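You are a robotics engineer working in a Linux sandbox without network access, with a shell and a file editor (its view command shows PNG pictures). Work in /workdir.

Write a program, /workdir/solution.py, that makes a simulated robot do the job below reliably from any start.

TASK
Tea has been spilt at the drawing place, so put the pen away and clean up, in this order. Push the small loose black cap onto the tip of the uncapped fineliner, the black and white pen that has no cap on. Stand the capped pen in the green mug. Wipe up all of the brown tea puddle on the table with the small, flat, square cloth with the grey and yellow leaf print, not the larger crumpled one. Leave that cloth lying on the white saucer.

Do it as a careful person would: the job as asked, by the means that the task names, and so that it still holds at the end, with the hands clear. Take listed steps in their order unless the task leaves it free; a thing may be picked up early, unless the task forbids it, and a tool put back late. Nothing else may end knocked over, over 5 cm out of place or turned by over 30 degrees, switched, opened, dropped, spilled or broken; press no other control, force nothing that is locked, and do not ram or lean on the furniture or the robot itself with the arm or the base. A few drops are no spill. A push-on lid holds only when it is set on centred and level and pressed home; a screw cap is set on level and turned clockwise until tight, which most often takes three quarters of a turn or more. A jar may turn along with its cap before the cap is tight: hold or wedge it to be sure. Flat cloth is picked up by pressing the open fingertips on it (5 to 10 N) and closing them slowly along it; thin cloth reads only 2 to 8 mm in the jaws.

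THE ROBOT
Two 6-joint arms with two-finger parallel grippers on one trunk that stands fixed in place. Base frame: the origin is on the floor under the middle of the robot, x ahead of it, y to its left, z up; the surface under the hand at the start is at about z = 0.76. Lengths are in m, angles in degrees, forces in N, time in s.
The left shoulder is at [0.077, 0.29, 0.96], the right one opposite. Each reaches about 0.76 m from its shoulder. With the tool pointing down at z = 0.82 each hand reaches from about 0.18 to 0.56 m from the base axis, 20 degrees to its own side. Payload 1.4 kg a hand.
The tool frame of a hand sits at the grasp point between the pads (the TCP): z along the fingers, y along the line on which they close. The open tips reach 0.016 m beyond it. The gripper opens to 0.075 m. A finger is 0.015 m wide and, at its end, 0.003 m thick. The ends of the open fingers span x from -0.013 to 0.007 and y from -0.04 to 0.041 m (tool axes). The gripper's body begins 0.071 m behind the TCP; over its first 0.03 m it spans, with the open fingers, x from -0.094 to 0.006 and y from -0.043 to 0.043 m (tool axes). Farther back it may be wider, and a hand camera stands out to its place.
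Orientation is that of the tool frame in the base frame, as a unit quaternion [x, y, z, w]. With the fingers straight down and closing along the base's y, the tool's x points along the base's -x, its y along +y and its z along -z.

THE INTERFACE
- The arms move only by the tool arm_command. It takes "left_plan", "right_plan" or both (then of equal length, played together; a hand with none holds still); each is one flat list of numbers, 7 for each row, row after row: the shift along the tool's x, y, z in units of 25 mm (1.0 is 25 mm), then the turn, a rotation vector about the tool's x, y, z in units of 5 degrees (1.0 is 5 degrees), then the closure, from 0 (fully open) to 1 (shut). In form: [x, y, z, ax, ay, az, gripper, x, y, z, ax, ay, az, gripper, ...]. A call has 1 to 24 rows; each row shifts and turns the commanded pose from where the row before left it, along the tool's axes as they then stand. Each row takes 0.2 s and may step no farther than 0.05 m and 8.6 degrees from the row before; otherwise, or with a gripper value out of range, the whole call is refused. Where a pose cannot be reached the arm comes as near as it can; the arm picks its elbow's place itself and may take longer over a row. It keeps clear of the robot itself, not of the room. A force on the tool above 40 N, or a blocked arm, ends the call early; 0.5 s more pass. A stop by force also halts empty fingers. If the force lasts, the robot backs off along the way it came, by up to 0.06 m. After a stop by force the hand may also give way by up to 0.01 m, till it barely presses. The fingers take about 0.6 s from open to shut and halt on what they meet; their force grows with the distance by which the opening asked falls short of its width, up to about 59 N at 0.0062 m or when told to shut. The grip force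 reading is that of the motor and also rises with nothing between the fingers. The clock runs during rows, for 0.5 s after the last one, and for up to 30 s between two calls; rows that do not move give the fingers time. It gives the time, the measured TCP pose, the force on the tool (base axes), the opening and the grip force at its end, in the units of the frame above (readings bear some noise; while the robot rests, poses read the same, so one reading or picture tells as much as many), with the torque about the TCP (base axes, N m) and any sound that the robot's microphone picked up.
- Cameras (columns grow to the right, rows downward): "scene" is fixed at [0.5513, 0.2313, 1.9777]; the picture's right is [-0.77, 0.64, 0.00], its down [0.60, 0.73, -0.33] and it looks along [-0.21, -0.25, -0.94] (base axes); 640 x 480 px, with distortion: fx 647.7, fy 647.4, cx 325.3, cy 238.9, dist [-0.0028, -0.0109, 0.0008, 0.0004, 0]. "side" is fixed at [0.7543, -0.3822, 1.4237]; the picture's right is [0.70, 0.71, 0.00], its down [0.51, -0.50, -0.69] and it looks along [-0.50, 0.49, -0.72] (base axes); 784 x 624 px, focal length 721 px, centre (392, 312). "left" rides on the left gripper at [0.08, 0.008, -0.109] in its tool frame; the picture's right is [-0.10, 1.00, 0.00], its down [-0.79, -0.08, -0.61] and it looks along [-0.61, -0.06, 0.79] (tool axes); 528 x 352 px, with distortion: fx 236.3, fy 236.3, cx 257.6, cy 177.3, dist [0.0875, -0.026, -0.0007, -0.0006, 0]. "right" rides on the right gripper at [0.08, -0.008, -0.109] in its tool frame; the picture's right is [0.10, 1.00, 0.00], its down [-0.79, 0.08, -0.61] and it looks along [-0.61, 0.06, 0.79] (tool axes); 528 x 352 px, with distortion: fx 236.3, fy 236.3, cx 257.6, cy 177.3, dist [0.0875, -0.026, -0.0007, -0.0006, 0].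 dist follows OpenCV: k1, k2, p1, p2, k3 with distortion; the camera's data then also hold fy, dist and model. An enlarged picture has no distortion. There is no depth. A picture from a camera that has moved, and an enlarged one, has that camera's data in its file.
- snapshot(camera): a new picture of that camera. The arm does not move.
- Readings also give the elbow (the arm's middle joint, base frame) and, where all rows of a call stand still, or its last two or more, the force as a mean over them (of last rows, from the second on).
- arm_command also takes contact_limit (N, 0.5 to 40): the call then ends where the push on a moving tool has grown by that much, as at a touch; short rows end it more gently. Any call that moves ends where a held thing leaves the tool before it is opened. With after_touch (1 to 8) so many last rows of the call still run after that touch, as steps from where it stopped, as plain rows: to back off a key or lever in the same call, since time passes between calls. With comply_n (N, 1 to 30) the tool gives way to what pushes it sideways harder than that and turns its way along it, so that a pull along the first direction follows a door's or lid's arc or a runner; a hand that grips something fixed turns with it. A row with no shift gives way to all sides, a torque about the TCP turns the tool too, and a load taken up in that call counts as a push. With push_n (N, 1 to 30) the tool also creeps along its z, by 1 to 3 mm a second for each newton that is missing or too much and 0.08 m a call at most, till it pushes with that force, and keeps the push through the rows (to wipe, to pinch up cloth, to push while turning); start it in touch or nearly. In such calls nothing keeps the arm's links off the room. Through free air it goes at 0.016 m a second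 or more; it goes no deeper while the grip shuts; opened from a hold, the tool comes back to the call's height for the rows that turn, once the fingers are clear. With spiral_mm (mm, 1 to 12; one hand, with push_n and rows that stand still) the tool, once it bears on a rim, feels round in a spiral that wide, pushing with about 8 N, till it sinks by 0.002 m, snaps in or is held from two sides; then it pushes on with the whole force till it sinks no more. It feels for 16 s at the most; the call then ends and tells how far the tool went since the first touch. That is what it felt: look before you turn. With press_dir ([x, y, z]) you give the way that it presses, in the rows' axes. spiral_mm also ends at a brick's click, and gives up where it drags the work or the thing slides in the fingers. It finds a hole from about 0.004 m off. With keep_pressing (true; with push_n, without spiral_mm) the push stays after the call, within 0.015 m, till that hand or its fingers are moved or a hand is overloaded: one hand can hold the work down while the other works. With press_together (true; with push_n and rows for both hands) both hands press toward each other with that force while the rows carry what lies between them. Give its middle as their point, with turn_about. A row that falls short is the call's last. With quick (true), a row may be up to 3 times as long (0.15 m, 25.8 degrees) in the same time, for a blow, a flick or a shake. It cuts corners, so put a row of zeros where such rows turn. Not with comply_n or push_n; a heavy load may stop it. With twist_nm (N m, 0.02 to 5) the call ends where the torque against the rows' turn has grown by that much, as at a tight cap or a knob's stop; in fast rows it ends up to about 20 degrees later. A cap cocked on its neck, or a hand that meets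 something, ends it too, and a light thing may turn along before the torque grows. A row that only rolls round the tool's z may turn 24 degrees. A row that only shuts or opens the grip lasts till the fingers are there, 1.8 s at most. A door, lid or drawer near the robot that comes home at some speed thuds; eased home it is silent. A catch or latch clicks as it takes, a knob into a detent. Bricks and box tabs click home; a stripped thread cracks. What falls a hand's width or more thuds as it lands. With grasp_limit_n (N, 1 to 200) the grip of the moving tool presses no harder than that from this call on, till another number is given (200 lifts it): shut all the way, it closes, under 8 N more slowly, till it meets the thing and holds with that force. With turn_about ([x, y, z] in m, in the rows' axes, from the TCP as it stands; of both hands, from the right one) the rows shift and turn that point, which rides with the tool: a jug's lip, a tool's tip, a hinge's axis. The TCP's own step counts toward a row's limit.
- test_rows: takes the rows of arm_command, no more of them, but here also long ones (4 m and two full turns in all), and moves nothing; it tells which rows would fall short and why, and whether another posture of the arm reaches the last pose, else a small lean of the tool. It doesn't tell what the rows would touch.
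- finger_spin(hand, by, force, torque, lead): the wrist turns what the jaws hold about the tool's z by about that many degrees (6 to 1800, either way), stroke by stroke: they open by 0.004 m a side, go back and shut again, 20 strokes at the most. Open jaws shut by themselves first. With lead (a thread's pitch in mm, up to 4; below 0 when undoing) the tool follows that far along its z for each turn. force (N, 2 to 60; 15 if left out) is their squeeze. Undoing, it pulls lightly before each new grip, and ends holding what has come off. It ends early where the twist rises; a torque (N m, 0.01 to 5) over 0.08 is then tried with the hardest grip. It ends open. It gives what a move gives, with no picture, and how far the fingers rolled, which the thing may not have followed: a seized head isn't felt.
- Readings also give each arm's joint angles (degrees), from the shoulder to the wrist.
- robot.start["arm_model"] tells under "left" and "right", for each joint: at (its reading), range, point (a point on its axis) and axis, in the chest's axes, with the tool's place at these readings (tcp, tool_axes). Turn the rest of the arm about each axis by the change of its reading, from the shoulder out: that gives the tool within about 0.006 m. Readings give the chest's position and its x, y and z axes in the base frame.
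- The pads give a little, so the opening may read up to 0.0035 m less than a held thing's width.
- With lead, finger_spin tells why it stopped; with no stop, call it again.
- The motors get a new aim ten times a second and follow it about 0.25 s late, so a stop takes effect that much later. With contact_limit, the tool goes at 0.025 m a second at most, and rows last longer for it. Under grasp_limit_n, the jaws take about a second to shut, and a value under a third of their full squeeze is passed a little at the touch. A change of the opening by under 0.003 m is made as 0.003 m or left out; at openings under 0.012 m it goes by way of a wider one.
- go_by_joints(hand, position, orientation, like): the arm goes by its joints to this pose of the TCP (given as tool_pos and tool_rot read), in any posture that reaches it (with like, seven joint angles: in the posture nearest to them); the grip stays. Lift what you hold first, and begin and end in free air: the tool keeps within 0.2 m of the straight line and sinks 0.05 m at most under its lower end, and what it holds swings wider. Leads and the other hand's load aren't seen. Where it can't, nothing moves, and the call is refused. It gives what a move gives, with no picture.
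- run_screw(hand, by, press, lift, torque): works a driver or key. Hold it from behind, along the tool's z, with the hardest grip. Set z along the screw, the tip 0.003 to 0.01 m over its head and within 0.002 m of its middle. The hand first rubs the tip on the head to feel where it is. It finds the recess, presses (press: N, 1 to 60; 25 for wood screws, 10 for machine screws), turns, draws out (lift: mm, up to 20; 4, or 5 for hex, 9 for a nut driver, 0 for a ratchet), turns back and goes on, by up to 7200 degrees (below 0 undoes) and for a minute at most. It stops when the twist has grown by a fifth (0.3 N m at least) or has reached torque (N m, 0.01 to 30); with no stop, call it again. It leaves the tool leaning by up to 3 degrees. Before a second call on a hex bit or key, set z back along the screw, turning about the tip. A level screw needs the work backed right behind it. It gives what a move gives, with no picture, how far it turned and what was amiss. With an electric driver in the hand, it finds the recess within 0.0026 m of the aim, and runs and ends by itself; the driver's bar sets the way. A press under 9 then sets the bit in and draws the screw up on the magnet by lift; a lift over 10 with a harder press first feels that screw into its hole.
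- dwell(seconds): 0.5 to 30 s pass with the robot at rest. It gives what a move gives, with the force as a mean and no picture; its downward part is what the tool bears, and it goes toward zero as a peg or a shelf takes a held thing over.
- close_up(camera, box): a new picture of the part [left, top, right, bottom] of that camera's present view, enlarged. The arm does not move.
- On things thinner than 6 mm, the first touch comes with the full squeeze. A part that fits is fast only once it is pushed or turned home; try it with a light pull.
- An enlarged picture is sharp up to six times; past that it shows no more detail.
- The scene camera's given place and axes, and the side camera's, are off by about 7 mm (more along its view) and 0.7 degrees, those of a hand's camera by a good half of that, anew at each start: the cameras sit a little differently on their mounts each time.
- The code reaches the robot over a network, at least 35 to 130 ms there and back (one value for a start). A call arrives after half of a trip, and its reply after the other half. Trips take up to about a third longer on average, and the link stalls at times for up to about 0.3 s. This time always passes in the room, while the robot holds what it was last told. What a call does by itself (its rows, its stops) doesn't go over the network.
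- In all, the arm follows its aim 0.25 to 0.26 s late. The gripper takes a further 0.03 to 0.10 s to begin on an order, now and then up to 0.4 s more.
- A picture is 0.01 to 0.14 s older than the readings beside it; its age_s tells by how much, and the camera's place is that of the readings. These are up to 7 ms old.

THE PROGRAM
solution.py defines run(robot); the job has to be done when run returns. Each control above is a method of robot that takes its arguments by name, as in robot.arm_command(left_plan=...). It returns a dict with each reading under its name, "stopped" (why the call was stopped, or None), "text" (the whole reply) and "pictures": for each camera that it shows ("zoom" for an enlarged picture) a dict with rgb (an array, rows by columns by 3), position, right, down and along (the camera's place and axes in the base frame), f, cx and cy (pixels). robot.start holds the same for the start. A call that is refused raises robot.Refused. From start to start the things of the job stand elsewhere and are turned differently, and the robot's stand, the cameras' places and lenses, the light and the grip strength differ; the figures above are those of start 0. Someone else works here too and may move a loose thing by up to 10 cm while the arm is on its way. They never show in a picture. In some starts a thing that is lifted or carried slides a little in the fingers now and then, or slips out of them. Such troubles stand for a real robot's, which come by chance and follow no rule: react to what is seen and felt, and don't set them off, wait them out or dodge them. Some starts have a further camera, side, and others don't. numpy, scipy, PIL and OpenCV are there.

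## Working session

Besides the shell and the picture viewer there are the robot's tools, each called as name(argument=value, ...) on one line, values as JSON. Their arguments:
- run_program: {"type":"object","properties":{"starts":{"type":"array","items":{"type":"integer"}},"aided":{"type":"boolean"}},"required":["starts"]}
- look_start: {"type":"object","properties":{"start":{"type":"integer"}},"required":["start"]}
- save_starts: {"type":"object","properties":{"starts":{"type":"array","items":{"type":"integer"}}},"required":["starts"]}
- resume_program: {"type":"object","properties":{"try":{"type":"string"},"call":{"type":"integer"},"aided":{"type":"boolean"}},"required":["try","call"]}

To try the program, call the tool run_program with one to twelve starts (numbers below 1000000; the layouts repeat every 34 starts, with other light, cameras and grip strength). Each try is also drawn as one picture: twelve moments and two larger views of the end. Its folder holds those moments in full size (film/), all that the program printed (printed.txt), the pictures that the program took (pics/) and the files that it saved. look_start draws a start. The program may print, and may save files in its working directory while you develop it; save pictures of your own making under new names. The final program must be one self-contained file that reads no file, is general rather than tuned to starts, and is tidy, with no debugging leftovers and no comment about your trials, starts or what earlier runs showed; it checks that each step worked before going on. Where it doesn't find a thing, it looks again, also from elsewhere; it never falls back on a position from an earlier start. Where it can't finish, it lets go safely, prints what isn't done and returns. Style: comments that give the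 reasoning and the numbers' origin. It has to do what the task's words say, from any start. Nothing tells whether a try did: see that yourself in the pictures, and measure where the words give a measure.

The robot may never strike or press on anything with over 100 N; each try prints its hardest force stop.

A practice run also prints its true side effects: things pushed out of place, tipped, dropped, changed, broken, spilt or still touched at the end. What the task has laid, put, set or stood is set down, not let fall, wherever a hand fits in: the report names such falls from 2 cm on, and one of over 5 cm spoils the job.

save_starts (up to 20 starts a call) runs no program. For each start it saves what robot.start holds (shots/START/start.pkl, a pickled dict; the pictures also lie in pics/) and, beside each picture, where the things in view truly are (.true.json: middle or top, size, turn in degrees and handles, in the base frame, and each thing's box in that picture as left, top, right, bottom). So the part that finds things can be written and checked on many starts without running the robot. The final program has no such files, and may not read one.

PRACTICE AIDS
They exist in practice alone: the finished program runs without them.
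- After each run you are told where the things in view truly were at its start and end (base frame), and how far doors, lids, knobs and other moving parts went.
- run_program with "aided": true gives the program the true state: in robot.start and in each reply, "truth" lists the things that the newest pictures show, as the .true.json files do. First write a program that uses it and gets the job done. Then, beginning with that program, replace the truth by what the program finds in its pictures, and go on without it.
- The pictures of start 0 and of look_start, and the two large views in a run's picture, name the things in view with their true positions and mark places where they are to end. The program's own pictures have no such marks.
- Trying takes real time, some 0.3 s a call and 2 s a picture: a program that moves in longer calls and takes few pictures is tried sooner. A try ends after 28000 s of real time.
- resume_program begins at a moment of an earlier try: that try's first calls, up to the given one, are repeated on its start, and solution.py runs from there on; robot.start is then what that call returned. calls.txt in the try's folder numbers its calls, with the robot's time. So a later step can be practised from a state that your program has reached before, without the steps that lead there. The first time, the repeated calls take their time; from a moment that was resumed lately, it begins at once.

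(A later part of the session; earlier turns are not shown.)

```bash
cd /workdir && ls -la . dev src runs && cat src/a_base.py
```

```text
.:
total 60
drwxr-xr-x  9 agent agent 4096 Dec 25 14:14 .
drwxr-xr-x 22 root  root  4096 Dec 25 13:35 ..
drwxr-xr-x  2 agent agent 4096 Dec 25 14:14 dev
-rw-r--r--  1 agent agent 2217 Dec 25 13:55 kin.py
-rw-r--r--  1 agent agent  897 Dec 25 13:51 mont.py
drwxr-xr-x  2 agent agent 4096 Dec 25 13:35 pics
drwxr-xr-x 11 agent agent 4096 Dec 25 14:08 runs
drwxr-xr-x 42 agent agent 4096 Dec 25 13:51 shots
-rw-r--r--  1 agent agent 5736 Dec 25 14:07 solution.py
drwxr-xr-x  2 agent agent 4096 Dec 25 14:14 src
drwxr-xr-x  3 agent agent 4096 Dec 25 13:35 start0
-rw-r--r--  1 agent agent  857 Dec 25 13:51 tools_tab.py
drwxr-xr-x  2 agent agent 4096 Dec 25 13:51 v

dev:
total 60
drwxr-xr-x 2 agent agent 4096 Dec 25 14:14 .
drwxr-xr-x 9 agent agent 4096 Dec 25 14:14 ..
-rw-r--r-- 1 agent agent  556 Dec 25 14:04 an.py
-rw-r--r-- 1 agent agent  474 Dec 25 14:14 build.py
-rw-r--r-- 1 agent agent 1306 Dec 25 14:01 e1.py
-rw-r--r-- 1 agent agent  557 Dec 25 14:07 e2.py
-rw-r--r-- 1 agent agent 5179 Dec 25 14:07 lib0.py
-rw-r--r-- 1 agent agent 1920 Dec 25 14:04 reg.py
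-rw-r--r-- 1 agent agent 4015 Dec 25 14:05 reg2.py
-rw-r--r-- 1 agent agent 4804 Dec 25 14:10 search.py
-rw-r--r-- 1 agent agent 1233 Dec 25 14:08 t1.py
-rw-r--r-- 1 agent agent  759 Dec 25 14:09 t2.py
-rw-r--r-- 1 agent agent  902 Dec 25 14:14 t3.py

runs:
total 44
drwxr-xr-x 11 agent agent 4096 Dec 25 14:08 .
drwxr-xr-x  9 agent agent 4096 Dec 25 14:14 ..
drwxr-xr-x  4 agent agent 4096 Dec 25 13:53 003_start0
drwxr-xr-x  4 agent agent 4096 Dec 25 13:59 004_start22
drwxr-xr-x  4 agent agent 4096 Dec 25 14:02 005_start0
drwxr-xr-x  4 agent agent 4096 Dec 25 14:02 005_start1
drwxr-xr-x  4 agent agent 4096 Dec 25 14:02 005_start12
drwxr-xr-x  4 agent agent 4096 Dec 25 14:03 006_start0
drwxr-xr-x  4 agent agent 4096 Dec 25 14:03 006_start1
drwxr-xr-x  4 agent agent 4096 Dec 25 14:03 006_start12
drwxr-xr-x  4 agent agent 4096 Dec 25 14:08 007_start4

src:
total 28
drwxr-xr-x 2 agent agent 4096 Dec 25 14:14 .
drwxr-xr-x 9 agent agent 4096 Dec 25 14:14 ..
-rw-r--r-- 1 agent agent 9290 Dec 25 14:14 a_base.py
-rw-r--r-- 1 agent agent 7469 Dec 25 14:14 c_find.py
"""Cap the fineliner, stand it in the mug, wipe up the tea and leave the cloth on the saucer.

The arms' readings are off by centimetres and degrees, far more than a 10 mm cap allows.  So the
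scene camera first draws a map of the table top.  A hand's camera finds its own true pose by
matching the wood grain to that map, and all fine work is measured in pictures.
Lengths are in metres, forces in newtons, and angles in radians unless they are named degrees.
"""
import itertools

import cv2
import numpy as np
from scipy.optimize import least_squares
from scipy.spatial.transform import Rotation

TABLE_Z = 0.76                          # given with the task
WORK_AREA = (0.16, 0.72, -0.52, 0.42)   # x and y limits: what the two hands can reach of the table
UP = np.array([0.0, 0.0, 1.0])

# Sizes of the things, measured in enlarged pictures.
ROD_RADIUS = 0.005                      # of the pen's barrel and of its cap
PEN_LENGTH = 0.120
PEN_LABEL = (0.0295, 0.0775)            # the white label, counted from the tip
PEN_SHOULDER = 0.0205                   # where the barrel begins, counted from the tip
CAP_LENGTH = 0.038
MUG_RADIUS, MUG_HEIGHT, MUG_FLOOR = 0.039, 0.095, 0.007
SAUCER_RADIUS, SAUCER_HEIGHT = 0.060, 0.017
CLOTH_SIDE, CLOTH_HEIGHT = 0.098, 0.005


class Trouble(Exception):
    """A step could not be done."""


# ---------------------------------------------------------------------------------- geometry

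def unit(v):
    v = np.asarray(v, float)
    return v / np.linalg.norm(v, axis=-1, keepdims=True)


def turn(rotvec):
    """Rotation matrix (or matrices) of a rotation vector."""
    return Rotation.from_rotvec(rotvec).as_matrix()


def rotvec_of(matrix):
    return Rotation.from_matrix(matrix).as_rotvec()


def level(heading):
    """Horizontal unit vector."""
    return np.array([np.cos(heading), np.sin(heading), 0.0])


def heading_of(v):
    return np.arctan2(v[1], v[0])


def on_table(xy, height=0.0):
    return np.array([xy[0], xy[1], TABLE_Z + height])


def angle_between(a, b):
    return np.arctan2(np.linalg.norm(np.cross(a, b)), np.dot(a, b))


def swing(a, b):
    """The shortest rotation that takes direction a to direction b."""
    axis = np.cross(a, b)
    size = np.linalg.norm(axis)
    return np.eye(3) if size < 1e-9 else turn(axis / size * angle_between(a, b))


def basis(first, second):
    """Right-handed axes (as columns): along `first`, then as near to `second` as can be."""
    first = unit(first)
    second = unit(second - first * np.sum(first * second, axis=-1, keepdims=True))
    return np.stack([first, second, np.cross(first, second)], axis=-1)


def pointing_down(heading, lean_degrees=0.0):
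    """Tool axes with the fingers down and leaning forward, the camera behind them."""
    ahead = level(heading)
    side = np.cross(UP, ahead)
    return turn(-side * np.radians(lean_degrees)) @ np.column_stack([-ahead, side, -UP])


# ---------------------------------------------------------------------------------- pictures

def blur(image, sigma):
    return cv2.GaussianBlur(image, (0, 0), sigma)


def blur_within(image, mask, sigma):
    """Local mean over the pixels of `mask` alone."""
    weight = mask.astype(np.float32)
    if image.ndim == 3:
        return blur(image * weight[..., None], sigma) / (blur(weight, sigma)[..., None] + 1e-6)
    return blur(image * weight, sigma) / (blur(weight, sigma) + 1e-6)


def morph(mask, operation, size):
    disc = cv2.getStructuringElement(cv2.MORPH_ELLIPSE, (size, size))
    return cv2.morphologyEx(mask.astype(np.uint8), operation, disc) > 0


def ramp(values, zero, one):
    return np.clip((values - zero) / (one - zero), 0, 1).astype(np.float32)


def blobs(mask, least):
    """The connected parts of a mask that have at least so many pixels, largest first."""
    count, labels, stats, _ = cv2.connectedComponentsWithStats(mask.astype(np.uint8))
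    order = sorted(range(1, count), key=lambda k: -stats[k, cv2.CC_STAT_AREA])
    return [labels == k for k in order if stats[k, cv2.CC_STAT_AREA] >= least]


class View:
    """A picture with its camera.  The pose can be corrected after the picture was taken."""

    def __init__(self, picture):
        self.rgb = np.asarray(picture["rgb"])
        self.position = np.array(picture["position"], float)
        axes = np.column_stack([picture["right"], picture["down"], picture["along"]])
        self.axes = Rotation.from_matrix(axes).as_matrix()
        self.focal = np.array([picture["f"], picture.get("fy", picture["f"])], float)
        self.centre = np.array([picture["cx"], picture["cy"]], float) - 0.5   # as array indices
        self.dist = np.array(picture.get("dist", np.zeros(5)), float)
        self.hidden = None              # pixels that show the camera's own gripper

    @property
    def size(self):
        return np.array(self.rgb.shape[1::-1])

    def project(self, points):
        local = (np.asarray(points) - self.position) @ self.axes
        flat = local[..., :2] / np.maximum(local[..., 2:], 1e-3)
        if self.dist.any():
            k1, k2, p1, p2, _ = self.dist
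            x, y = flat[..., 0], flat[..., 1]
            r2 = np.minimum(x * x + y * y, 2.5)     # the polynomial folds back beyond the corners
            gain = 1 + k1 * r2 + k2 * r2 * r2
            flat = np.stack([x * gain + 2 * p1 * x * y + p2 * (r2 + 2 * x * x),
                             y * gain + p1 * (r2 + 2 * y * y) + 2 * p2 * x * y], axis=-1)
        return flat * self.focal + self.centre

    def sample(self, points):
        """Colours at a 2-d grid of points in space, and which of them the camera sees."""
        pixels = np.clip(self.project(points), -10, 10000).astype(np.float32)
        seen = np.all((pixels >= 0) & (pixels <= self.size - 1), axis=-1)
        seen &= (points - self.position) @ self.axes[:, 2] > 0.02
        if self.hidden is not None:
            seen &= cv2.remap(self.hidden.astype(np.uint8), pixels, None, cv2.INTER_NEAREST) == 0
        colours = cv2.remap(self.rgb.astype(np.float32), pixels, None, cv2.INTER_LINEAR,
                            borderMode=cv2.BORDER_REPLICATE)
        return colours, seen

    def pixel_size(self, point):
        return np.linalg.norm(point - self.position) / self.focal[0]


class Plan:
    """A view redrawn from straight above on a level plane; rows run along x, columns along y."""

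    def __init__(self, view, area=WORK_AREA, height=0.0, step=0.001):
        self.view, self.step, self.origin = view, step, np.array([area[0], area[2]])
        x, y = np.meshgrid(np.arange(area[0], area[1], step), np.arange(area[2], area[3], step),
                           indexing="ij")
        self.points = np.dstack([x, y, np.full(x.shape, TABLE_Z + height)])
        self.rgb, self.seen = view.sample(self.points)
        offset = self.points - view.position
        stretch = np.sum(offset ** 2, axis=2) / np.abs(offset[..., 2]) / view.focal[0]
        self.seen &= stretch < 0.006    # a pixel that covers more than 6 mm shows nothing of use
        red, green, blue = np.log(self.rgb + 8).transpose(2, 0, 1)
        self.light = np.log(self.rgb.mean(axis=2) + 8)
        self.warmth, self.redness, self.yellowness = red - blue, red - green, green - blue
        brown = (self.warmth > 0.14) & (self.redness > 0.05) & (self.rgb.mean(axis=2) < 215)
        self.wood = morph(morph(brown, cv2.MORPH_CLOSE, 5), cv2.MORPH_ERODE, 5) & self.seen

    def xy(self, row, column):
        return self.origin + np.array([row, column], float) * self.step

    def index(self, points):
        return (np.asarray(points)[..., :2] - self.origin) / self.step

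    def wood_level(self, channel, spread=0.02):
        """What the channel reads on the bare wood round each pixel."""
        if not self.wood.any():
            return np.full(channel.shape, channel.mean(), np.float32)
        small = [cv2.resize(a, None, fx=0.25, fy=0.25, interpolation=cv2.INTER_AREA)
                 for a in (channel * self.wood, self.wood.astype(np.float32))]
        total, weight = (blur(a, spread / self.step / 4) for a in small)
        local = (total + 0.01 * np.median(channel[self.wood])) / (weight + 0.01)
        return cv2.resize(local.astype(np.float32), channel.shape[::-1])

    def blackness(self):
        """1 on black plastic: darker than the wood and, unlike shadows and knots, not brown."""
        darker = ramp(self.wood_level(self.light) - self.light, -0.05, 0.35)
        greyer = ramp(self.warmth / np.maximum(self.wood_level(self.warmth), 0.1), 0.8, 0.5)
        return darker * greyer * self.seen

    def whiteness(self):
        lighter = ramp(self.light - self.wood_level(self.light), 0.1, 0.5)
        greyer = ramp(self.warmth / np.maximum(self.wood_level(self.warmth), 0.1), 0.8, 0.5)
        return lighter * greyer * self.seen

    def grain(self):
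        """The wood's pattern at 1 to 6 mm, of even contrast whatever the light and the glare."""
        detail = blur_within(self.light, self.wood, 1.2) - blur_within(self.light, self.wood, 6)
        contrast = np.sqrt(blur_within(detail * detail, self.wood, 6) + 0.012 ** 2)
        return (detail / contrast * self.wood).astype(np.float32)


def area_round(point, reach):
    return (point[0] - reach, point[0] + reach, point[1] - reach, point[1] + reach)
```

```bash
cd /workdir && cat src/c_find.py && cat dev/lib0.py && cat dev/build.py
```

```text
# ---------------------------------------------------------------------------------- finding things

class Rod:
    """The pen or its cap.  `front` is the pen's tip or the cap's mouth; `axis` points out there."""

    def __init__(self, front, axis, length):
        self.front, self.axis, self.length = np.array(front, float), unit(axis), length

    def at(self, back):
        """The point of the axis so far behind the front."""
        return self.front - np.multiply.outer(back, self.axis)

    @property
    def middle(self):
        return self.at(self.length / 2)

    def moved(self, rotation, shift):
        return Rod(rotation @ self.front + shift, rotation @ self.axis, self.length)


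def stripe(heading, start, end, half_width, reach, step):
    """A square stencil that is 1 on a stripe along `heading` through its middle."""
    x, y = np.mgrid[-reach:reach + 1, -reach:reach + 1] * step
    along = x * np.cos(heading) + y * np.sin(heading)
    across = np.abs(y * np.cos(heading) - x * np.sin(heading))
    return ramp(np.minimum(np.minimum(along - start, end - along), half_width - across),
                -step / 2, step / 2)


def cover(feature, stencil):
    """The mean of a feature under the stencil, for each place of the stencil."""
    return cv2.filter2D(feature, -1, stencil / stencil.sum(), borderType=cv2.BORDER_CONSTANT)


def best_place(score):
    place = np.unravel_index(np.argmax(score), score.shape)
    return float(score[place]), place


def find_pen(view, area=WORK_AREA):
    """The uncapped pen lying on the table: a white label between a long and a short black end."""
    plan = Plan(view, area, ROD_RADIUS, 0.0015)
    black, white, wood = plan.blackness(), plan.whiteness(), plan.wood.astype(np.float32)
    label = np.mean(PEN_LABEL)
    best = (0.0, None, None)
    for heading in np.radians(np.arange(0, 360, 5)):
        def part(first, last, half_width):
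            return stripe(heading, label - last, label - first, half_width, 48, plan.step)
        flanks = part(0.0, PEN_LENGTH, 0.014) - part(0.0, PEN_LENGTH, 0.009)
        score = (cover(white, part(PEN_LABEL[0] + 0.002, PEN_LABEL[1] - 0.002, 0.003))
                 * cover(black, part(PEN_LABEL[1] + 0.003, PEN_LENGTH - 0.003, 0.003))
                 * cover(black, part(0.014, PEN_LABEL[0] - 0.002, 0.003))
                 * cover(wood, flanks))
        value, place = best_place(score)
        if value > best[0]:
            best = (value, place, heading)
    value, place, heading = best
    DEBUG['pen'] = value
    if value < 0.06:
        return None
    axis = level(heading)
    return Rod(on_table(plan.xy(*place), ROD_RADIUS) + axis * label, axis, PEN_LENGTH)


def outline_stencil(plan, rod, grow, reach):
    """The rod's outline as the plan's camera sees it, round the place of the rod's middle."""
    side = basis(rod.axis, UP + [0.01, 0.0, 0.0])
    ring = np.array([side @ [0, np.cos(a), np.sin(a)] for a in np.arange(0, 2 * np.pi, 0.4)])
    corners = np.vstack([rod.front + ring * ROD_RADIUS, rod.at(rod.length) + ring * ROD_RADIUS])
    rays = corners - plan.view.position
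    spots = plan.view.position + rays * ((plan.points[0, 0, 2] - plan.view.position[2]) / rays[:, 2:])
    hull = cv2.convexHull(((spots - rod.middle)[:, 1::-1] / plan.step + reach).astype(np.float32))
    stencil = np.zeros((2 * reach + 1, 2 * reach + 1), np.uint8)
    cv2.fillConvexPoly(stencil, np.round(hull * 16).astype(np.int32), 1, shift=4)
    operation = cv2.MORPH_DILATE if grow > 0 else cv2.MORPH_ERODE
    return morph(stencil, operation, 2 * round(abs(grow) / plan.step) + 1).astype(np.float32)


def find_cap(view, area=WORK_AREA):
    """The cap, standing or lying on the table: a black spot of its outline with wood all round."""
    plan = Plan(view, area, ROD_RADIUS)
    black = plan.blackness()
    not_wood = np.maximum(black, ramp(plan.warmth / plan.wood_level(plan.warmth), 0.7, 0.4)) * plan.seen
    best = (0.0, None)
    for spot in blobs(morph(black > 0.4, cv2.MORPH_OPEN, 5), 35):
        if spot.sum() > 1500:
            continue
        rows, columns = np.nonzero(spot)
        xy = plan.xy(rows.mean(), columns.mean())
        longest = np.linalg.eigh(np.cov(rows, columns))[1][:, 1]
        for height, axis in ((CAP_LENGTH / 2, -UP), (ROD_RADIUS, np.append(longest, 0.0))):
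            ray = on_table(xy, ROD_RADIUS) - view.position
            middle = view.position + ray * (TABLE_Z + height - view.position[2]) / ray[2]
            cap = Rod(middle + axis * CAP_LENGTH / 2, axis, CAP_LENGTH)
            score, shift = cap_likeness(plan, cap, black, not_wood)
            DEBUG.setdefault('caps', []).append((round(score, 2), (cap.middle + shift).round(3)))
            if score > best[0]:
                best = (score, cap.moved(np.eye(3), shift))
    return best[1] if best[0] > 0.4 else None


def cap_likeness(plan, cap, black, not_wood):
    """How well the cap's outline fits within 4 mm of where it is guessed, and the best shift."""
    reach, slack = 80, 4
    inside = outline_stencil(plan, cap, -0.001, reach)
    around = outline_stencil(plan, cap, 0.008, reach) - outline_stencil(plan, cap, 0.002, reach)
    if not inside.any():
        return 0.0, np.zeros(3)
    row, column = plan.index(cap.middle)
    size = 2 * (reach + slack) + 1

    def mean_under(feature, stencil):
        patch = cv2.getRectSubPix(feature, (size, size), (float(column), float(row)))
        return cv2.matchTemplate(patch, stencil / stencil.sum(), cv2.TM_CCORR)
    score, place = best_place(mean_under(black, inside) - 1.5 * mean_under(not_wood, around))
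    return score, np.append(np.subtract(place, slack) * plan.step, 0.0)


def ring(inner, outer, step):
    reach = int(outer / step) + 2
    radius = np.hypot(*np.mgrid[-reach:reach + 1, -reach:reach + 1]) * step
    return ramp(np.minimum(radius - inner, outer - radius), -step / 2, step / 2)


def greenness(plan):
    """1 on the mug's glaze; leaves and stalks are yellower."""
    return ramp(-plan.redness, 0.15, 0.4) * ramp(plan.yellowness, 0.1, 0.3) * plan.seen


def find_mug(view, area=WORK_AREA):
    """The middle of the mug's foot.  At the rim's height its pale inside shows as a disc."""
    plan = Plan(view, area, MUG_HEIGHT)
    green = greenness(plan)
    pale = ramp(np.abs(plan.redness), 0.3, 0.18) * ramp(plan.warmth, 0.6, 0.4) * plan.seen
    pale *= ramp(plan.light - plan.wood_level(plan.light), -0.5, -0.2)
    near_green = ramp(cover(green, ring(MUG_RADIUS - 0.002, MUG_RADIUS + 0.03, plan.step)), 0.005, 0.04)
    edge = (cover(pale, ring(MUG_RADIUS - 0.008, MUG_RADIUS - 0.003, plan.step))
            - cover(pale, ring(MUG_RADIUS, MUG_RADIUS + 0.005, plan.step)))
    score, place = best_place(edge * near_green * cover(pale, ring(-1, MUG_RADIUS - 0.004, plan.step)))
    DEBUG['mug'] = score
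    return on_table(plan.xy(*place)) if score > 0.3 else None


def find_saucer(view, area=WORK_AREA):
    """The middle of the saucer's foot: a white disc whose edge is round nearly all the way."""
    plan = Plan(view, area, SAUCER_HEIGHT, 0.0015)
    white = plan.whiteness()
    edge = (cover(white, ring(SAUCER_RADIUS - 0.006, SAUCER_RADIUS - 0.001, plan.step))
            - cover(white, ring(SAUCER_RADIUS + 0.001, SAUCER_RADIUS + 0.006, plan.step)))
    score, place = best_place(edge * cover(white, ring(-1, SAUCER_RADIUS - 0.004, plan.step)))
    DEBUG['saucer'] = score
    return on_table(plan.xy(*place)) if score > 0.55 else None
import numpy as np, time, pickle, cv2
from scipy.spatial.transform import Rotation as Rot
np.set_printoptions(precision=4,suppress=True,linewidth=200)
J=[0,1,3,4,5,6]
def rv(v): return Rot.from_rotvec(v).as_matrix()
def lg(R): return Rot.from_matrix(R).as_rotvec()
def unit(v): v=np.asarray(v,float); return v/np.linalg.norm(v)
class Arm:
    def __init__(s,m,chest):
        s.at=np.radians(m['at'])[J]; s.rng=np.radians(m['range'])[J]
        s.pt=np.array(m['point'])[J]+chest; s.ax=np.array(m['axis'])[J]; s.ax/=np.linalg.norm(s.ax,axis=1)[:,None]
        s.tcp=np.array(m['tcp'])+chest; s.R=Rot.from_matrix(np.array(m['tool_axes']).T).as_matrix()
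    def fk(s,q,full=False):
        R=np.eye(3);t=np.zeros(3);P=[];A=[]
        for i in range(6):
            P.append(R@s.pt[i]+t);A.append(R@s.ax[i])
            Ri=cv2.Rodrigues(s.ax[i]*(q[i]-s.at[i]))[0]
            t=R@(s.pt[i]-Ri@s.pt[i])+t; R=R@Ri
        if full: return R@s.tcp+t,R@s.R,np.array(P),np.array(A)
        return R@s.tcp+t,R@s.R
    def ik(s,p,R,q0=None):
        q=np.array(s.at if q0 is None else q0,float)
        for it in range(60):
            pp,RR,P,A=s.fk(q,True)
            e=np.r_[p-pp,0.2*cv2.Rodrigues(R@RR.T)[0].ravel()]
            if np.linalg.norm(e)<1e-5:break
            Jm=np.vstack([np.cross(A,pp-P).T,0.2*A.T])
            dq=Jm.T@np.linalg.solve(Jm@Jm.T+1e-5*np.eye(6),e)
            dq*=min(1,0.4/np.abs(dq).max())
            q=np.clip(q+dq,s.rng[:,0],s.rng[:,1])
        return q,np.linalg.norm(e)
def down(yaw,tilt=0,tdir=None):
    R=Rot.from_euler('z',yaw,degrees=True).as_matrix()@np.diag([-1.,1,-1])
    if tdir is None: tdir=yaw
    a=np.radians(tdir); ax=np.array([np.sin(a),-np.cos(a),0])
    return Rot.from_rotvec(ax*np.radians(tilt)).as_matrix()@R
def proj(p,X):
    d=np.array(X)-p['position']
    z=d@p['along']
    return np.array([p['cx']+p['f']*(d@p['right'])/z, p['cy']+p['f']*(d@p['down'])/z])
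class Hand:
    def __init__(s,bot,name):
        s.bot=bot;s.name=name
        st=bot.robot.start
        s.arm=Arm(bot.model[name],bot.chest)
        s.read(st); s.cp,s.cR=s.p.copy(),s.R.copy(); s.grip=0. if s.opening>0.06 else 1.
    def read(s,r):
        n=s.name
        s.p=np.array(r[n+'_tool_pos']);s.R=Rot.from_quat(r[n+'_tool_rot']).as_matrix()
        s.q=np.radians(r[n+'_joint angles'])[J]; s.opening=r[n+'_opening']; s.force=np.array(r[n+'_force'])
    def rows(s,poses,grips=None):
        out=[]
        for i,(p,R) in enumerate(poses):
            if grips is not None: s.grip=grips[i] if np.ndim(grips) else grips
            out+=list(s.cR.T@(p-s.cp)/0.025)+list(np.degrees(lg(s.cR.T@R))/5)+[s.grip]
            s.cp,s.cR=np.array(p),R
        return [float(x) for x in out]
    def line(s,p,R=None,step=0.03,deg=7,n=None):
        R=s.cR if R is None else R
        d=lg(s.cR.T@R); p=np.array(p,float)
        if n is None: n=max(1,int(np.ceil(max(np.linalg.norm(p-s.cp)/step,np.degrees(np.linalg.norm(d))/deg))))
        return [(s.cp+(p-s.cp)*k/n,s.cR@rv(d*k/n)) for k in range(1,n+1)]
    def play(s,poses,grips=None,**kw):
        for i in range(0,len(poses),24):
            r=s.bot.call('arm_command',**{s.name+'_plan':s.rows(poses[i:i+24],grips if not np.ndim(grips) else grips[i:i+24])},**kw)
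            if r['stopped']:
                print('STOP',r['stopped']); s.cp,s.cR=s.p.copy(),s.R.copy(); break
        return r
    def move(s,p,R=None,step=0.03,deg=7,grip=None,**kw):
        return s.play(s.line(p,R,step,deg),grip,**kw)
    def setgrip(s,g,n=1,**kw):
        return s.play([(s.cp,s.cR)]*n,g,**kw)
class Bot:
    def __init__(s,robot):
        s.robot=robot; st=robot.start
        s.model=st['arm_model']; s.chest=np.array(st['chest position'])
        s.L=Hand(s,'left');s.Rr=Hand(s,'right'); s.log=[]; s.n=0; s.truth=list(st.get('truth') or [])
    def call(s,name,**kw):
        r=getattr(s.robot,name)(**kw); s.n+=1
        if 'left_tool_pos' in r: s.L.read(r);s.Rr.read(r); s.time=r['time']; s.last=r
        if r.get('truth'): s.truth=r['truth']+s.truth
        s.log.append(dict(n=s.n,name=name,kw=kw,r={k:v for k,v in r.items() if k!='pictures'},cmd={h.name:(h.cp.copy(),h.cR.copy()) for h in (s.L,s.Rr)}))
        return r
    def both(s,lp,lR,rp,rR,step=0.03,deg=7,**kw):
        n=max(len(s.L.line(lp,lR,step,deg)),len(s.Rr.line(rp,rR,step,deg)))
        a=s.L.line(lp,lR,n=n);b=s.Rr.line(rp,rR,n=n)
        for i in range(0,n,24):
            r=s.call('arm_command',left_plan=s.L.rows(a[i:i+24]),right_plan=s.Rr.rows(b[i:i+24]),**kw)
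            if r['stopped']: print('STOP',r['stopped'])
        return r
    def snap(s,c): return s.call('snapshot',camera=c)['pictures'][c]
    def zoom(s,c,box): return s.call('close_up',camera=c,box=[int(round(x)) for x in box])['pictures']['zoom']
    def T(s,name,key='centre'):
        for t in s.truth:
            if t['name']==name and key in t: return t
    def save(s): pickle.dump(s.log,open('log.pkl','wb'))
    def zoom_at(s,c,X,k):
        p=s.robot.start['pictures'][c] if c in('scene','side') else s.cam(c)
        H,W=p['rgb'].shape[:2]; u,v=proj(p,X); w,h=W/k/2,H/k/2
        u=np.clip(u,w,W-w);v=np.clip(v,h,H-h)
        return s.zoom(c,[u-w,v-h,u+w,v+h])
import glob,sys
def source(extra=()):
    s=''.join(open(f).read() for f in sorted(glob.glob('/workdir/src/*.py')))
    return s+'\nDEBUG={}\n'+''.join('\n'+open('/workdir/dev/'+e).read() for e in extra)
def module():
    import types
    m=types.ModuleType('sol'); open('/tmp/sol_mod.py','w').write(source())
    exec(compile(source(),'/tmp/sol_mod.py','exec'),m.__dict__); return m
if __name__=='__main__':
    open('/workdir/solution.py','w').write(source(sys.argv[1:]))
```

```bash
cd /workdir && cat dev/reg2.py dev/reg.py dev/an.py dev/e2.py tools_tab.py mont.py
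```

```text
from reg import *
BOX=(0.2,0.7,-0.42,0.42); RES=0.001
def hand_mask(v):
    H,W=v.rgb.shape[:2]
    g=cv2.GaussianBlur(v.rgb.astype(np.float32),(0,0),1.5)
    dark=((g.max(2)<85)&(g.max(2)-g.min(2)<22)).astype(np.uint8)
    dark[int(H*0.8):]=1
    n,l=cv2.connectedComponents(cv2.morphologyEx(dark,cv2.MORPH_OPEN,np.ones((3,3))))
    m=(l==l[H-2,W//2]).astype(np.uint8)
    return cv2.dilate(m,np.ones((7,7)))>0
def wood(o):
    f=o.astype(np.float32)
    m=((f[...,0]>f[...,2]*1.12+4)&(f[...,0]>f[...,1]*1.05)&(f.mean(2)<215)).astype(np.uint8)
    m=cv2.morphologyEx(m,cv2.MORPH_CLOSE,np.ones((5,5)))
    return cv2.erode(m,np.ones((5,5)))>0
def register(v,M,Mok,hand=True,verbose=False):
    c0,R0=v.c.copy(),v.R.copy()
    hm=hand_mask(v) if hand else np.zeros(v.rgb.shape[:2],bool)
    x=np.zeros(6); piv=c0+R0[:,2]*0.135
    def pose(x):
        D=rv(x[3:]); return piv+x[:3]+D@(c0-piv),D@R0
    for it,(S,h,st) in enumerate(((36,22,16),(10,16,12),(4,14,10),(3,14,10))):
        v.c,v.R=pose(x)
        o,ok,X,U=v.ortho(BOX,RES)
        ok&=cv2.remap(hm.astype(np.uint8),U[...,0],U[...,1],cv2.INTER_NEAREST)==0
        d=X-v.c; dist=np.linalg.norm(d,axis=2)
        if hand: ok&=(dist*dist/np.abs(d[...,2])/v.f[0]<0.004)
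        ok&=wood(o)
        I=hp(o,ok); cov=cv2.blur(ok.astype(np.float32),(2*h+1,2*h+1))
        A=[];B=[];Wt=[]
        for i in range(h+S,I.shape[0]-h-S,st):
            for j in range(h+S,I.shape[1]-h-S,st):
                if cov[i,j]<0.7: continue
                r=cv2.matchTemplate(M[i-h-S:i+h+S+1,j-h-S:j+h+S+1],I[i-h:i+h+1,j-h:j+h+1],cv2.TM_CCORR_NORMED)
                a,b=np.unravel_index(r.argmax(),r.shape)
                if r[a,b]<0.4 or a in(0,2*S) or b in(0,2*S): continue
                g=np.array([r[a+1,b]-r[a-1,b],r[a,b+1]-r[a,b-1]])/2
                hxy=(r[a+1,b+1]+r[a-1,b-1]-r[a+1,b-1]-r[a-1,b+1])/4
                Hs=-np.array([[r[a+1,b]+r[a-1,b]-2*r[a,b],hxy],[hxy,r[a,b+1]+r[a,b-1]-2*r[a,b]]])
                if np.linalg.eigvalsh(Hs)[0]<1e-3: continue
                dd=np.clip(np.linalg.solve(Hs,g),-1,1)
                A.append((X[i,j]-v.c)@v.R); B.append(X[i,j,:2]+(np.array([a,b])-S+dd)*RES)
                Wt.append(np.linalg.cholesky(Hs/(1.05-r[a,b])).T)
        if len(A)<8: v.c,v.R=c0,R0; return None
        A,B,Wt=map(np.array,(A,B,Wt))
        def hit(x):
            c,R=pose(x); d=A@R.T
            return c[:2]+d[:,:2]*((TZ-c[2])/d[:,2:])-B
        def res(x,k=slice(None)): return np.r_[np.einsum('nij,nj->ni',Wt[k],hit(x)[k]).ravel()/RES/0.3,x[:3]/0.012,x[3:]/0.06]
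        if it==0:
            e0=hit(x); Jc=np.stack([(hit(x+1e-4*np.eye(6)[k])-e0)/1e-4 for k in range(6)],-1)
            rng=np.random.default_rng(0);best=(-1,None)
            pr=np.diag(1/np.array([0.012]*3+[0.06]*3)**2)*0.002**2
            for t in range(400):
                k=rng.choice(len(A),3,replace=False); Jk=Jc[k].reshape(-1,6)
                dx=-np.linalg.solve(Jk.T@Jk+pr,Jk.T@e0[k].ravel())
                inl=np.linalg.norm(e0+Jc@dx,axis=1)<0.004
                if inl.sum()>best[0]: best=(inl.sum(),dx,inl)
            x=least_squares(res,best[1],args=(best[2],),loss='cauchy',f_scale=3).x
        else:
            sol=least_squares(res,x,loss='cauchy',f_scale=1.5); x=sol.x
        e=np.linalg.norm(hit(x),axis=1)
        if verbose: print(it,len(A),(e<0.0015).sum(),np.median(e)*1000)
    v.c,v.R=pose(x)
    return x,len(A),(e<0.0015).sum(),np.sqrt(np.diag(np.linalg.inv(sol.jac.T@sol.jac)))
if __name__=='__main__':
  np.set_printoptions(precision=1,suppress=True,linewidth=200)
  for s in (0,1,12):
    P=pics(f'runs/006_start{s}')
    m=View([p for p in P if 'zoom' in p['file']][0]); o,ok,_,_=m.ortho(BOX,RES); ok&=wood(o); M=hp(o,ok)
    for p in P:
        n=p['file'].split('/')[-1]
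        if 'zoom' in n or 'scene' in n: continue
        t=time.time()
        r=register(View(p),M,ok,'side' not in n)
        print(s,n,None if r is None else (r[0][:3]*1000,np.degrees(r[0][3:]),r[1],int(r[2]),r[3][:3]*1000),round(time.time()-t,1))
from an import *
from scipy.optimize import least_squares
TZ=0.76
class View:
    def __init__(s,p):
        s.rgb=p['rgb']; s.c=np.array(p['position'],float)
        s.R=Rot.from_matrix(np.array([p['right'],p['down'],p['along']]).T).as_matrix()
        s.f=np.array([p['f'],p.get('fy',p['f'])]); s.pp=np.array([p['cx'],p['cy']],float)-0.5
        s.k=np.array(p.get('dist',np.zeros(5)),float)
    def project(s,X,c=None,R=None):
        c=s.c if c is None else c; R=s.R if R is None else R
        d=(np.asarray(X)-c)@R
        z=np.maximum(d[...,2],1e-3)
        x,y=d[...,0]/z,d[...,1]/z
        if s.k.any():
            r2=np.minimum(x*x+y*y,2.5);k1,k2,p1,p2,_=s.k
            g=1+k1*r2+k2*r2*r2
            x,y=x*g+2*p1*x*y+p2*(r2+2*x*x),y*g+p1*(r2+2*y*y)+2*p2*x*y
        return np.stack([x,y],-1)*s.f+s.pp
    def ortho(s,box,res,z=TZ):
        xs=np.arange(box[0],box[1],res);ys=np.arange(box[2],box[3],res)
        X=np.stack(np.meshgrid(xs,ys,indexing='ij')+(np.full((len(xs),len(ys)),z),),-1)
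        U=s.project(X).astype(np.float32)
        H,W=s.rgb.shape[:2]
        ok=(U[...,0]>1)&(U[...,0]<W-2)&(U[...,1]>1)&(U[...,1]<H-2)&((X-s.c)@s.R[:,2]>0.02)
        return cv2.remap(s.rgb,U[...,0],U[...,1],cv2.INTER_LINEAR),ok,X,U
def hp(rgb,ok,s1=1.2,s2=6):
    g=np.log(rgb.astype(np.float32).mean(2)+12); w=ok.astype(np.float32)
    b=lambda a,s:cv2.GaussianBlur(a*w,(0,0),s)/(cv2.GaussianBlur(w,(0,0),s)+1e-6)
    d=b(g,s1)-b(g,s2)
    d=d/np.sqrt(b(d*d,s2)+0.012**2)
    return d*w
if __name__=='__main__':
    P=pics('runs/006_start0')
    box=(0.24,0.6,-0.2,0.3)
    out=[]
    for p in P:
        n=p['file'].split('/')[-1]
        if n[:3] in('003','007','027','033','035','041'):
            v=View(p); o,ok,X,U=v.ortho(box,0.001)
            out+= [o[:,:,::-1]*ok[...,None].astype(np.uint8), cv2.cvtColor(np.clip(128+60*hp(o,ok),0,255).astype(np.uint8),cv2.COLOR_GRAY2BGR)]
    mont(out,'v/a.png',4)
import sys,glob,json,pickle,os
sys.path.insert(0,'/workdir/dev'); sys.path.insert(0,'/workdir')
from lib0 import *
from mont import mont
def loadpic(f):
    p=json.load(open(f[:-4]+'.json'))
    for k in ('position','right','down','along','dist'):
        if k in p: p[k]=np.array(p[k],float)
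    p['rgb']=cv2.imread(f)[:,:,::-1].copy(); p['file']=f
    return p
def pics(run): return [loadpic(f) for f in sorted(glob.glob(run+'/pics/*.png'))]
def save(name,rgb): cv2.imwrite('/workdir/v/'+name,np.ascontiguousarray(rgb[:,:,::-1]) if rgb.ndim==3 else rgb)
def run(robot):
    b=Bot(robot); L,R=b.L,b.Rr
    b.both([0.2,0.52,0.97],down(45),[0.5,-0.15,1.02],down(25,80),step=0.04)
    cam=robot.start['pictures']['scene']['position']
    p=np.array([0.52,-0.12,1.02]); z0=np.array([np.cos(0.4),np.sin(0.4),0])
    v=unit(p-0.12*z0-cam); z=unit(z0-v*(z0@v))
    R0=np.array([v,np.cross(z,v),z]).T
    R.move(p,R0); b.zoom_at('scene',p-0.13*z,1.8)
    R.setgrip(0.87,3); b.zoom_at('scene',p-0.05*z,3.5)
    R.move(p,R0@rv([0,0,np.pi/2])); b.zoom_at('scene',p-0.13*z,1.8); b.zoom_at('scene',p-0.05*z,3.5)
    b.save()
import pickle, json, glob, sys, os
import numpy as np
def truth(s):
    T={}
    for f in glob.glob(f'shots/{s}/pics/*.true.json'):
        for t in json.load(open(f))['things']:
            n=t['name']+('_top' if 'top' in t else '')
            T[n]=t
    return T
if __name__=='__main__':
  for s in sorted(int(x) for x in os.listdir('shots')):
    d=pickle.load(open(f'shots/{s}/start.pkl','rb'))
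    T=truth(s)
    def g(n,*ks):
        t=T.get(n)
        return None if t is None else [t.get(k) for k in ks]
    print(s, list(d['pictures']), 'L',d['left_tool_pos'],'R',d['right_tool_pos'], d['chest position'])
    print('    pen',g('0.5 mm fineliner pen','centre','yaw','tilt'),'cap',g('pen cap','centre','yaw','tilt','size'))
    print('    mug',g('mug_top','top','yaw'),'sau',g('saucer','centre'),'cloth',g('leaf print cloth','centre','lies_open'))
import cv2, numpy as np, sys
def mont(files, out, cols=3, scale=1.0, labels=None):
    ims=[]
    for i,f in enumerate(files):
        im=cv2.imread(f) if isinstance(f,str) else f
        if scale!=1: im=cv2.resize(im,None,fx=scale,fy=scale,interpolation=cv2.INTER_AREA if scale<1 else cv2.INTER_CUBIC)
        im=im.copy()
        lab=labels[i] if labels else (f.split('/')[-1] if isinstance(f,str) else str(i))
        cv2.putText(im,str(lab),(4,14),cv2.FONT_HERSHEY_SIMPLEX,0.5,(0,255,255),1)
        ims.append(im)
    H=max(i.shape[0] for i in ims); W=max(i.shape[1] for i in ims)
    rows=(len(ims)+cols-1)//cols
    M=np.zeros((rows*H,cols*W,3),np.uint8)
    for i,im in enumerate(ims):
        M[(i//cols)*H:(i//cols)*H+im.shape[0],(i%cols)*W:(i%cols)*W+im.shape[1]]=im
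    cv2.imwrite(out,M)
if __name__=='__main__':
    mont(sys.argv[4:],sys.argv[1],int(sys.argv[2]),float(sys.argv[3]))
```

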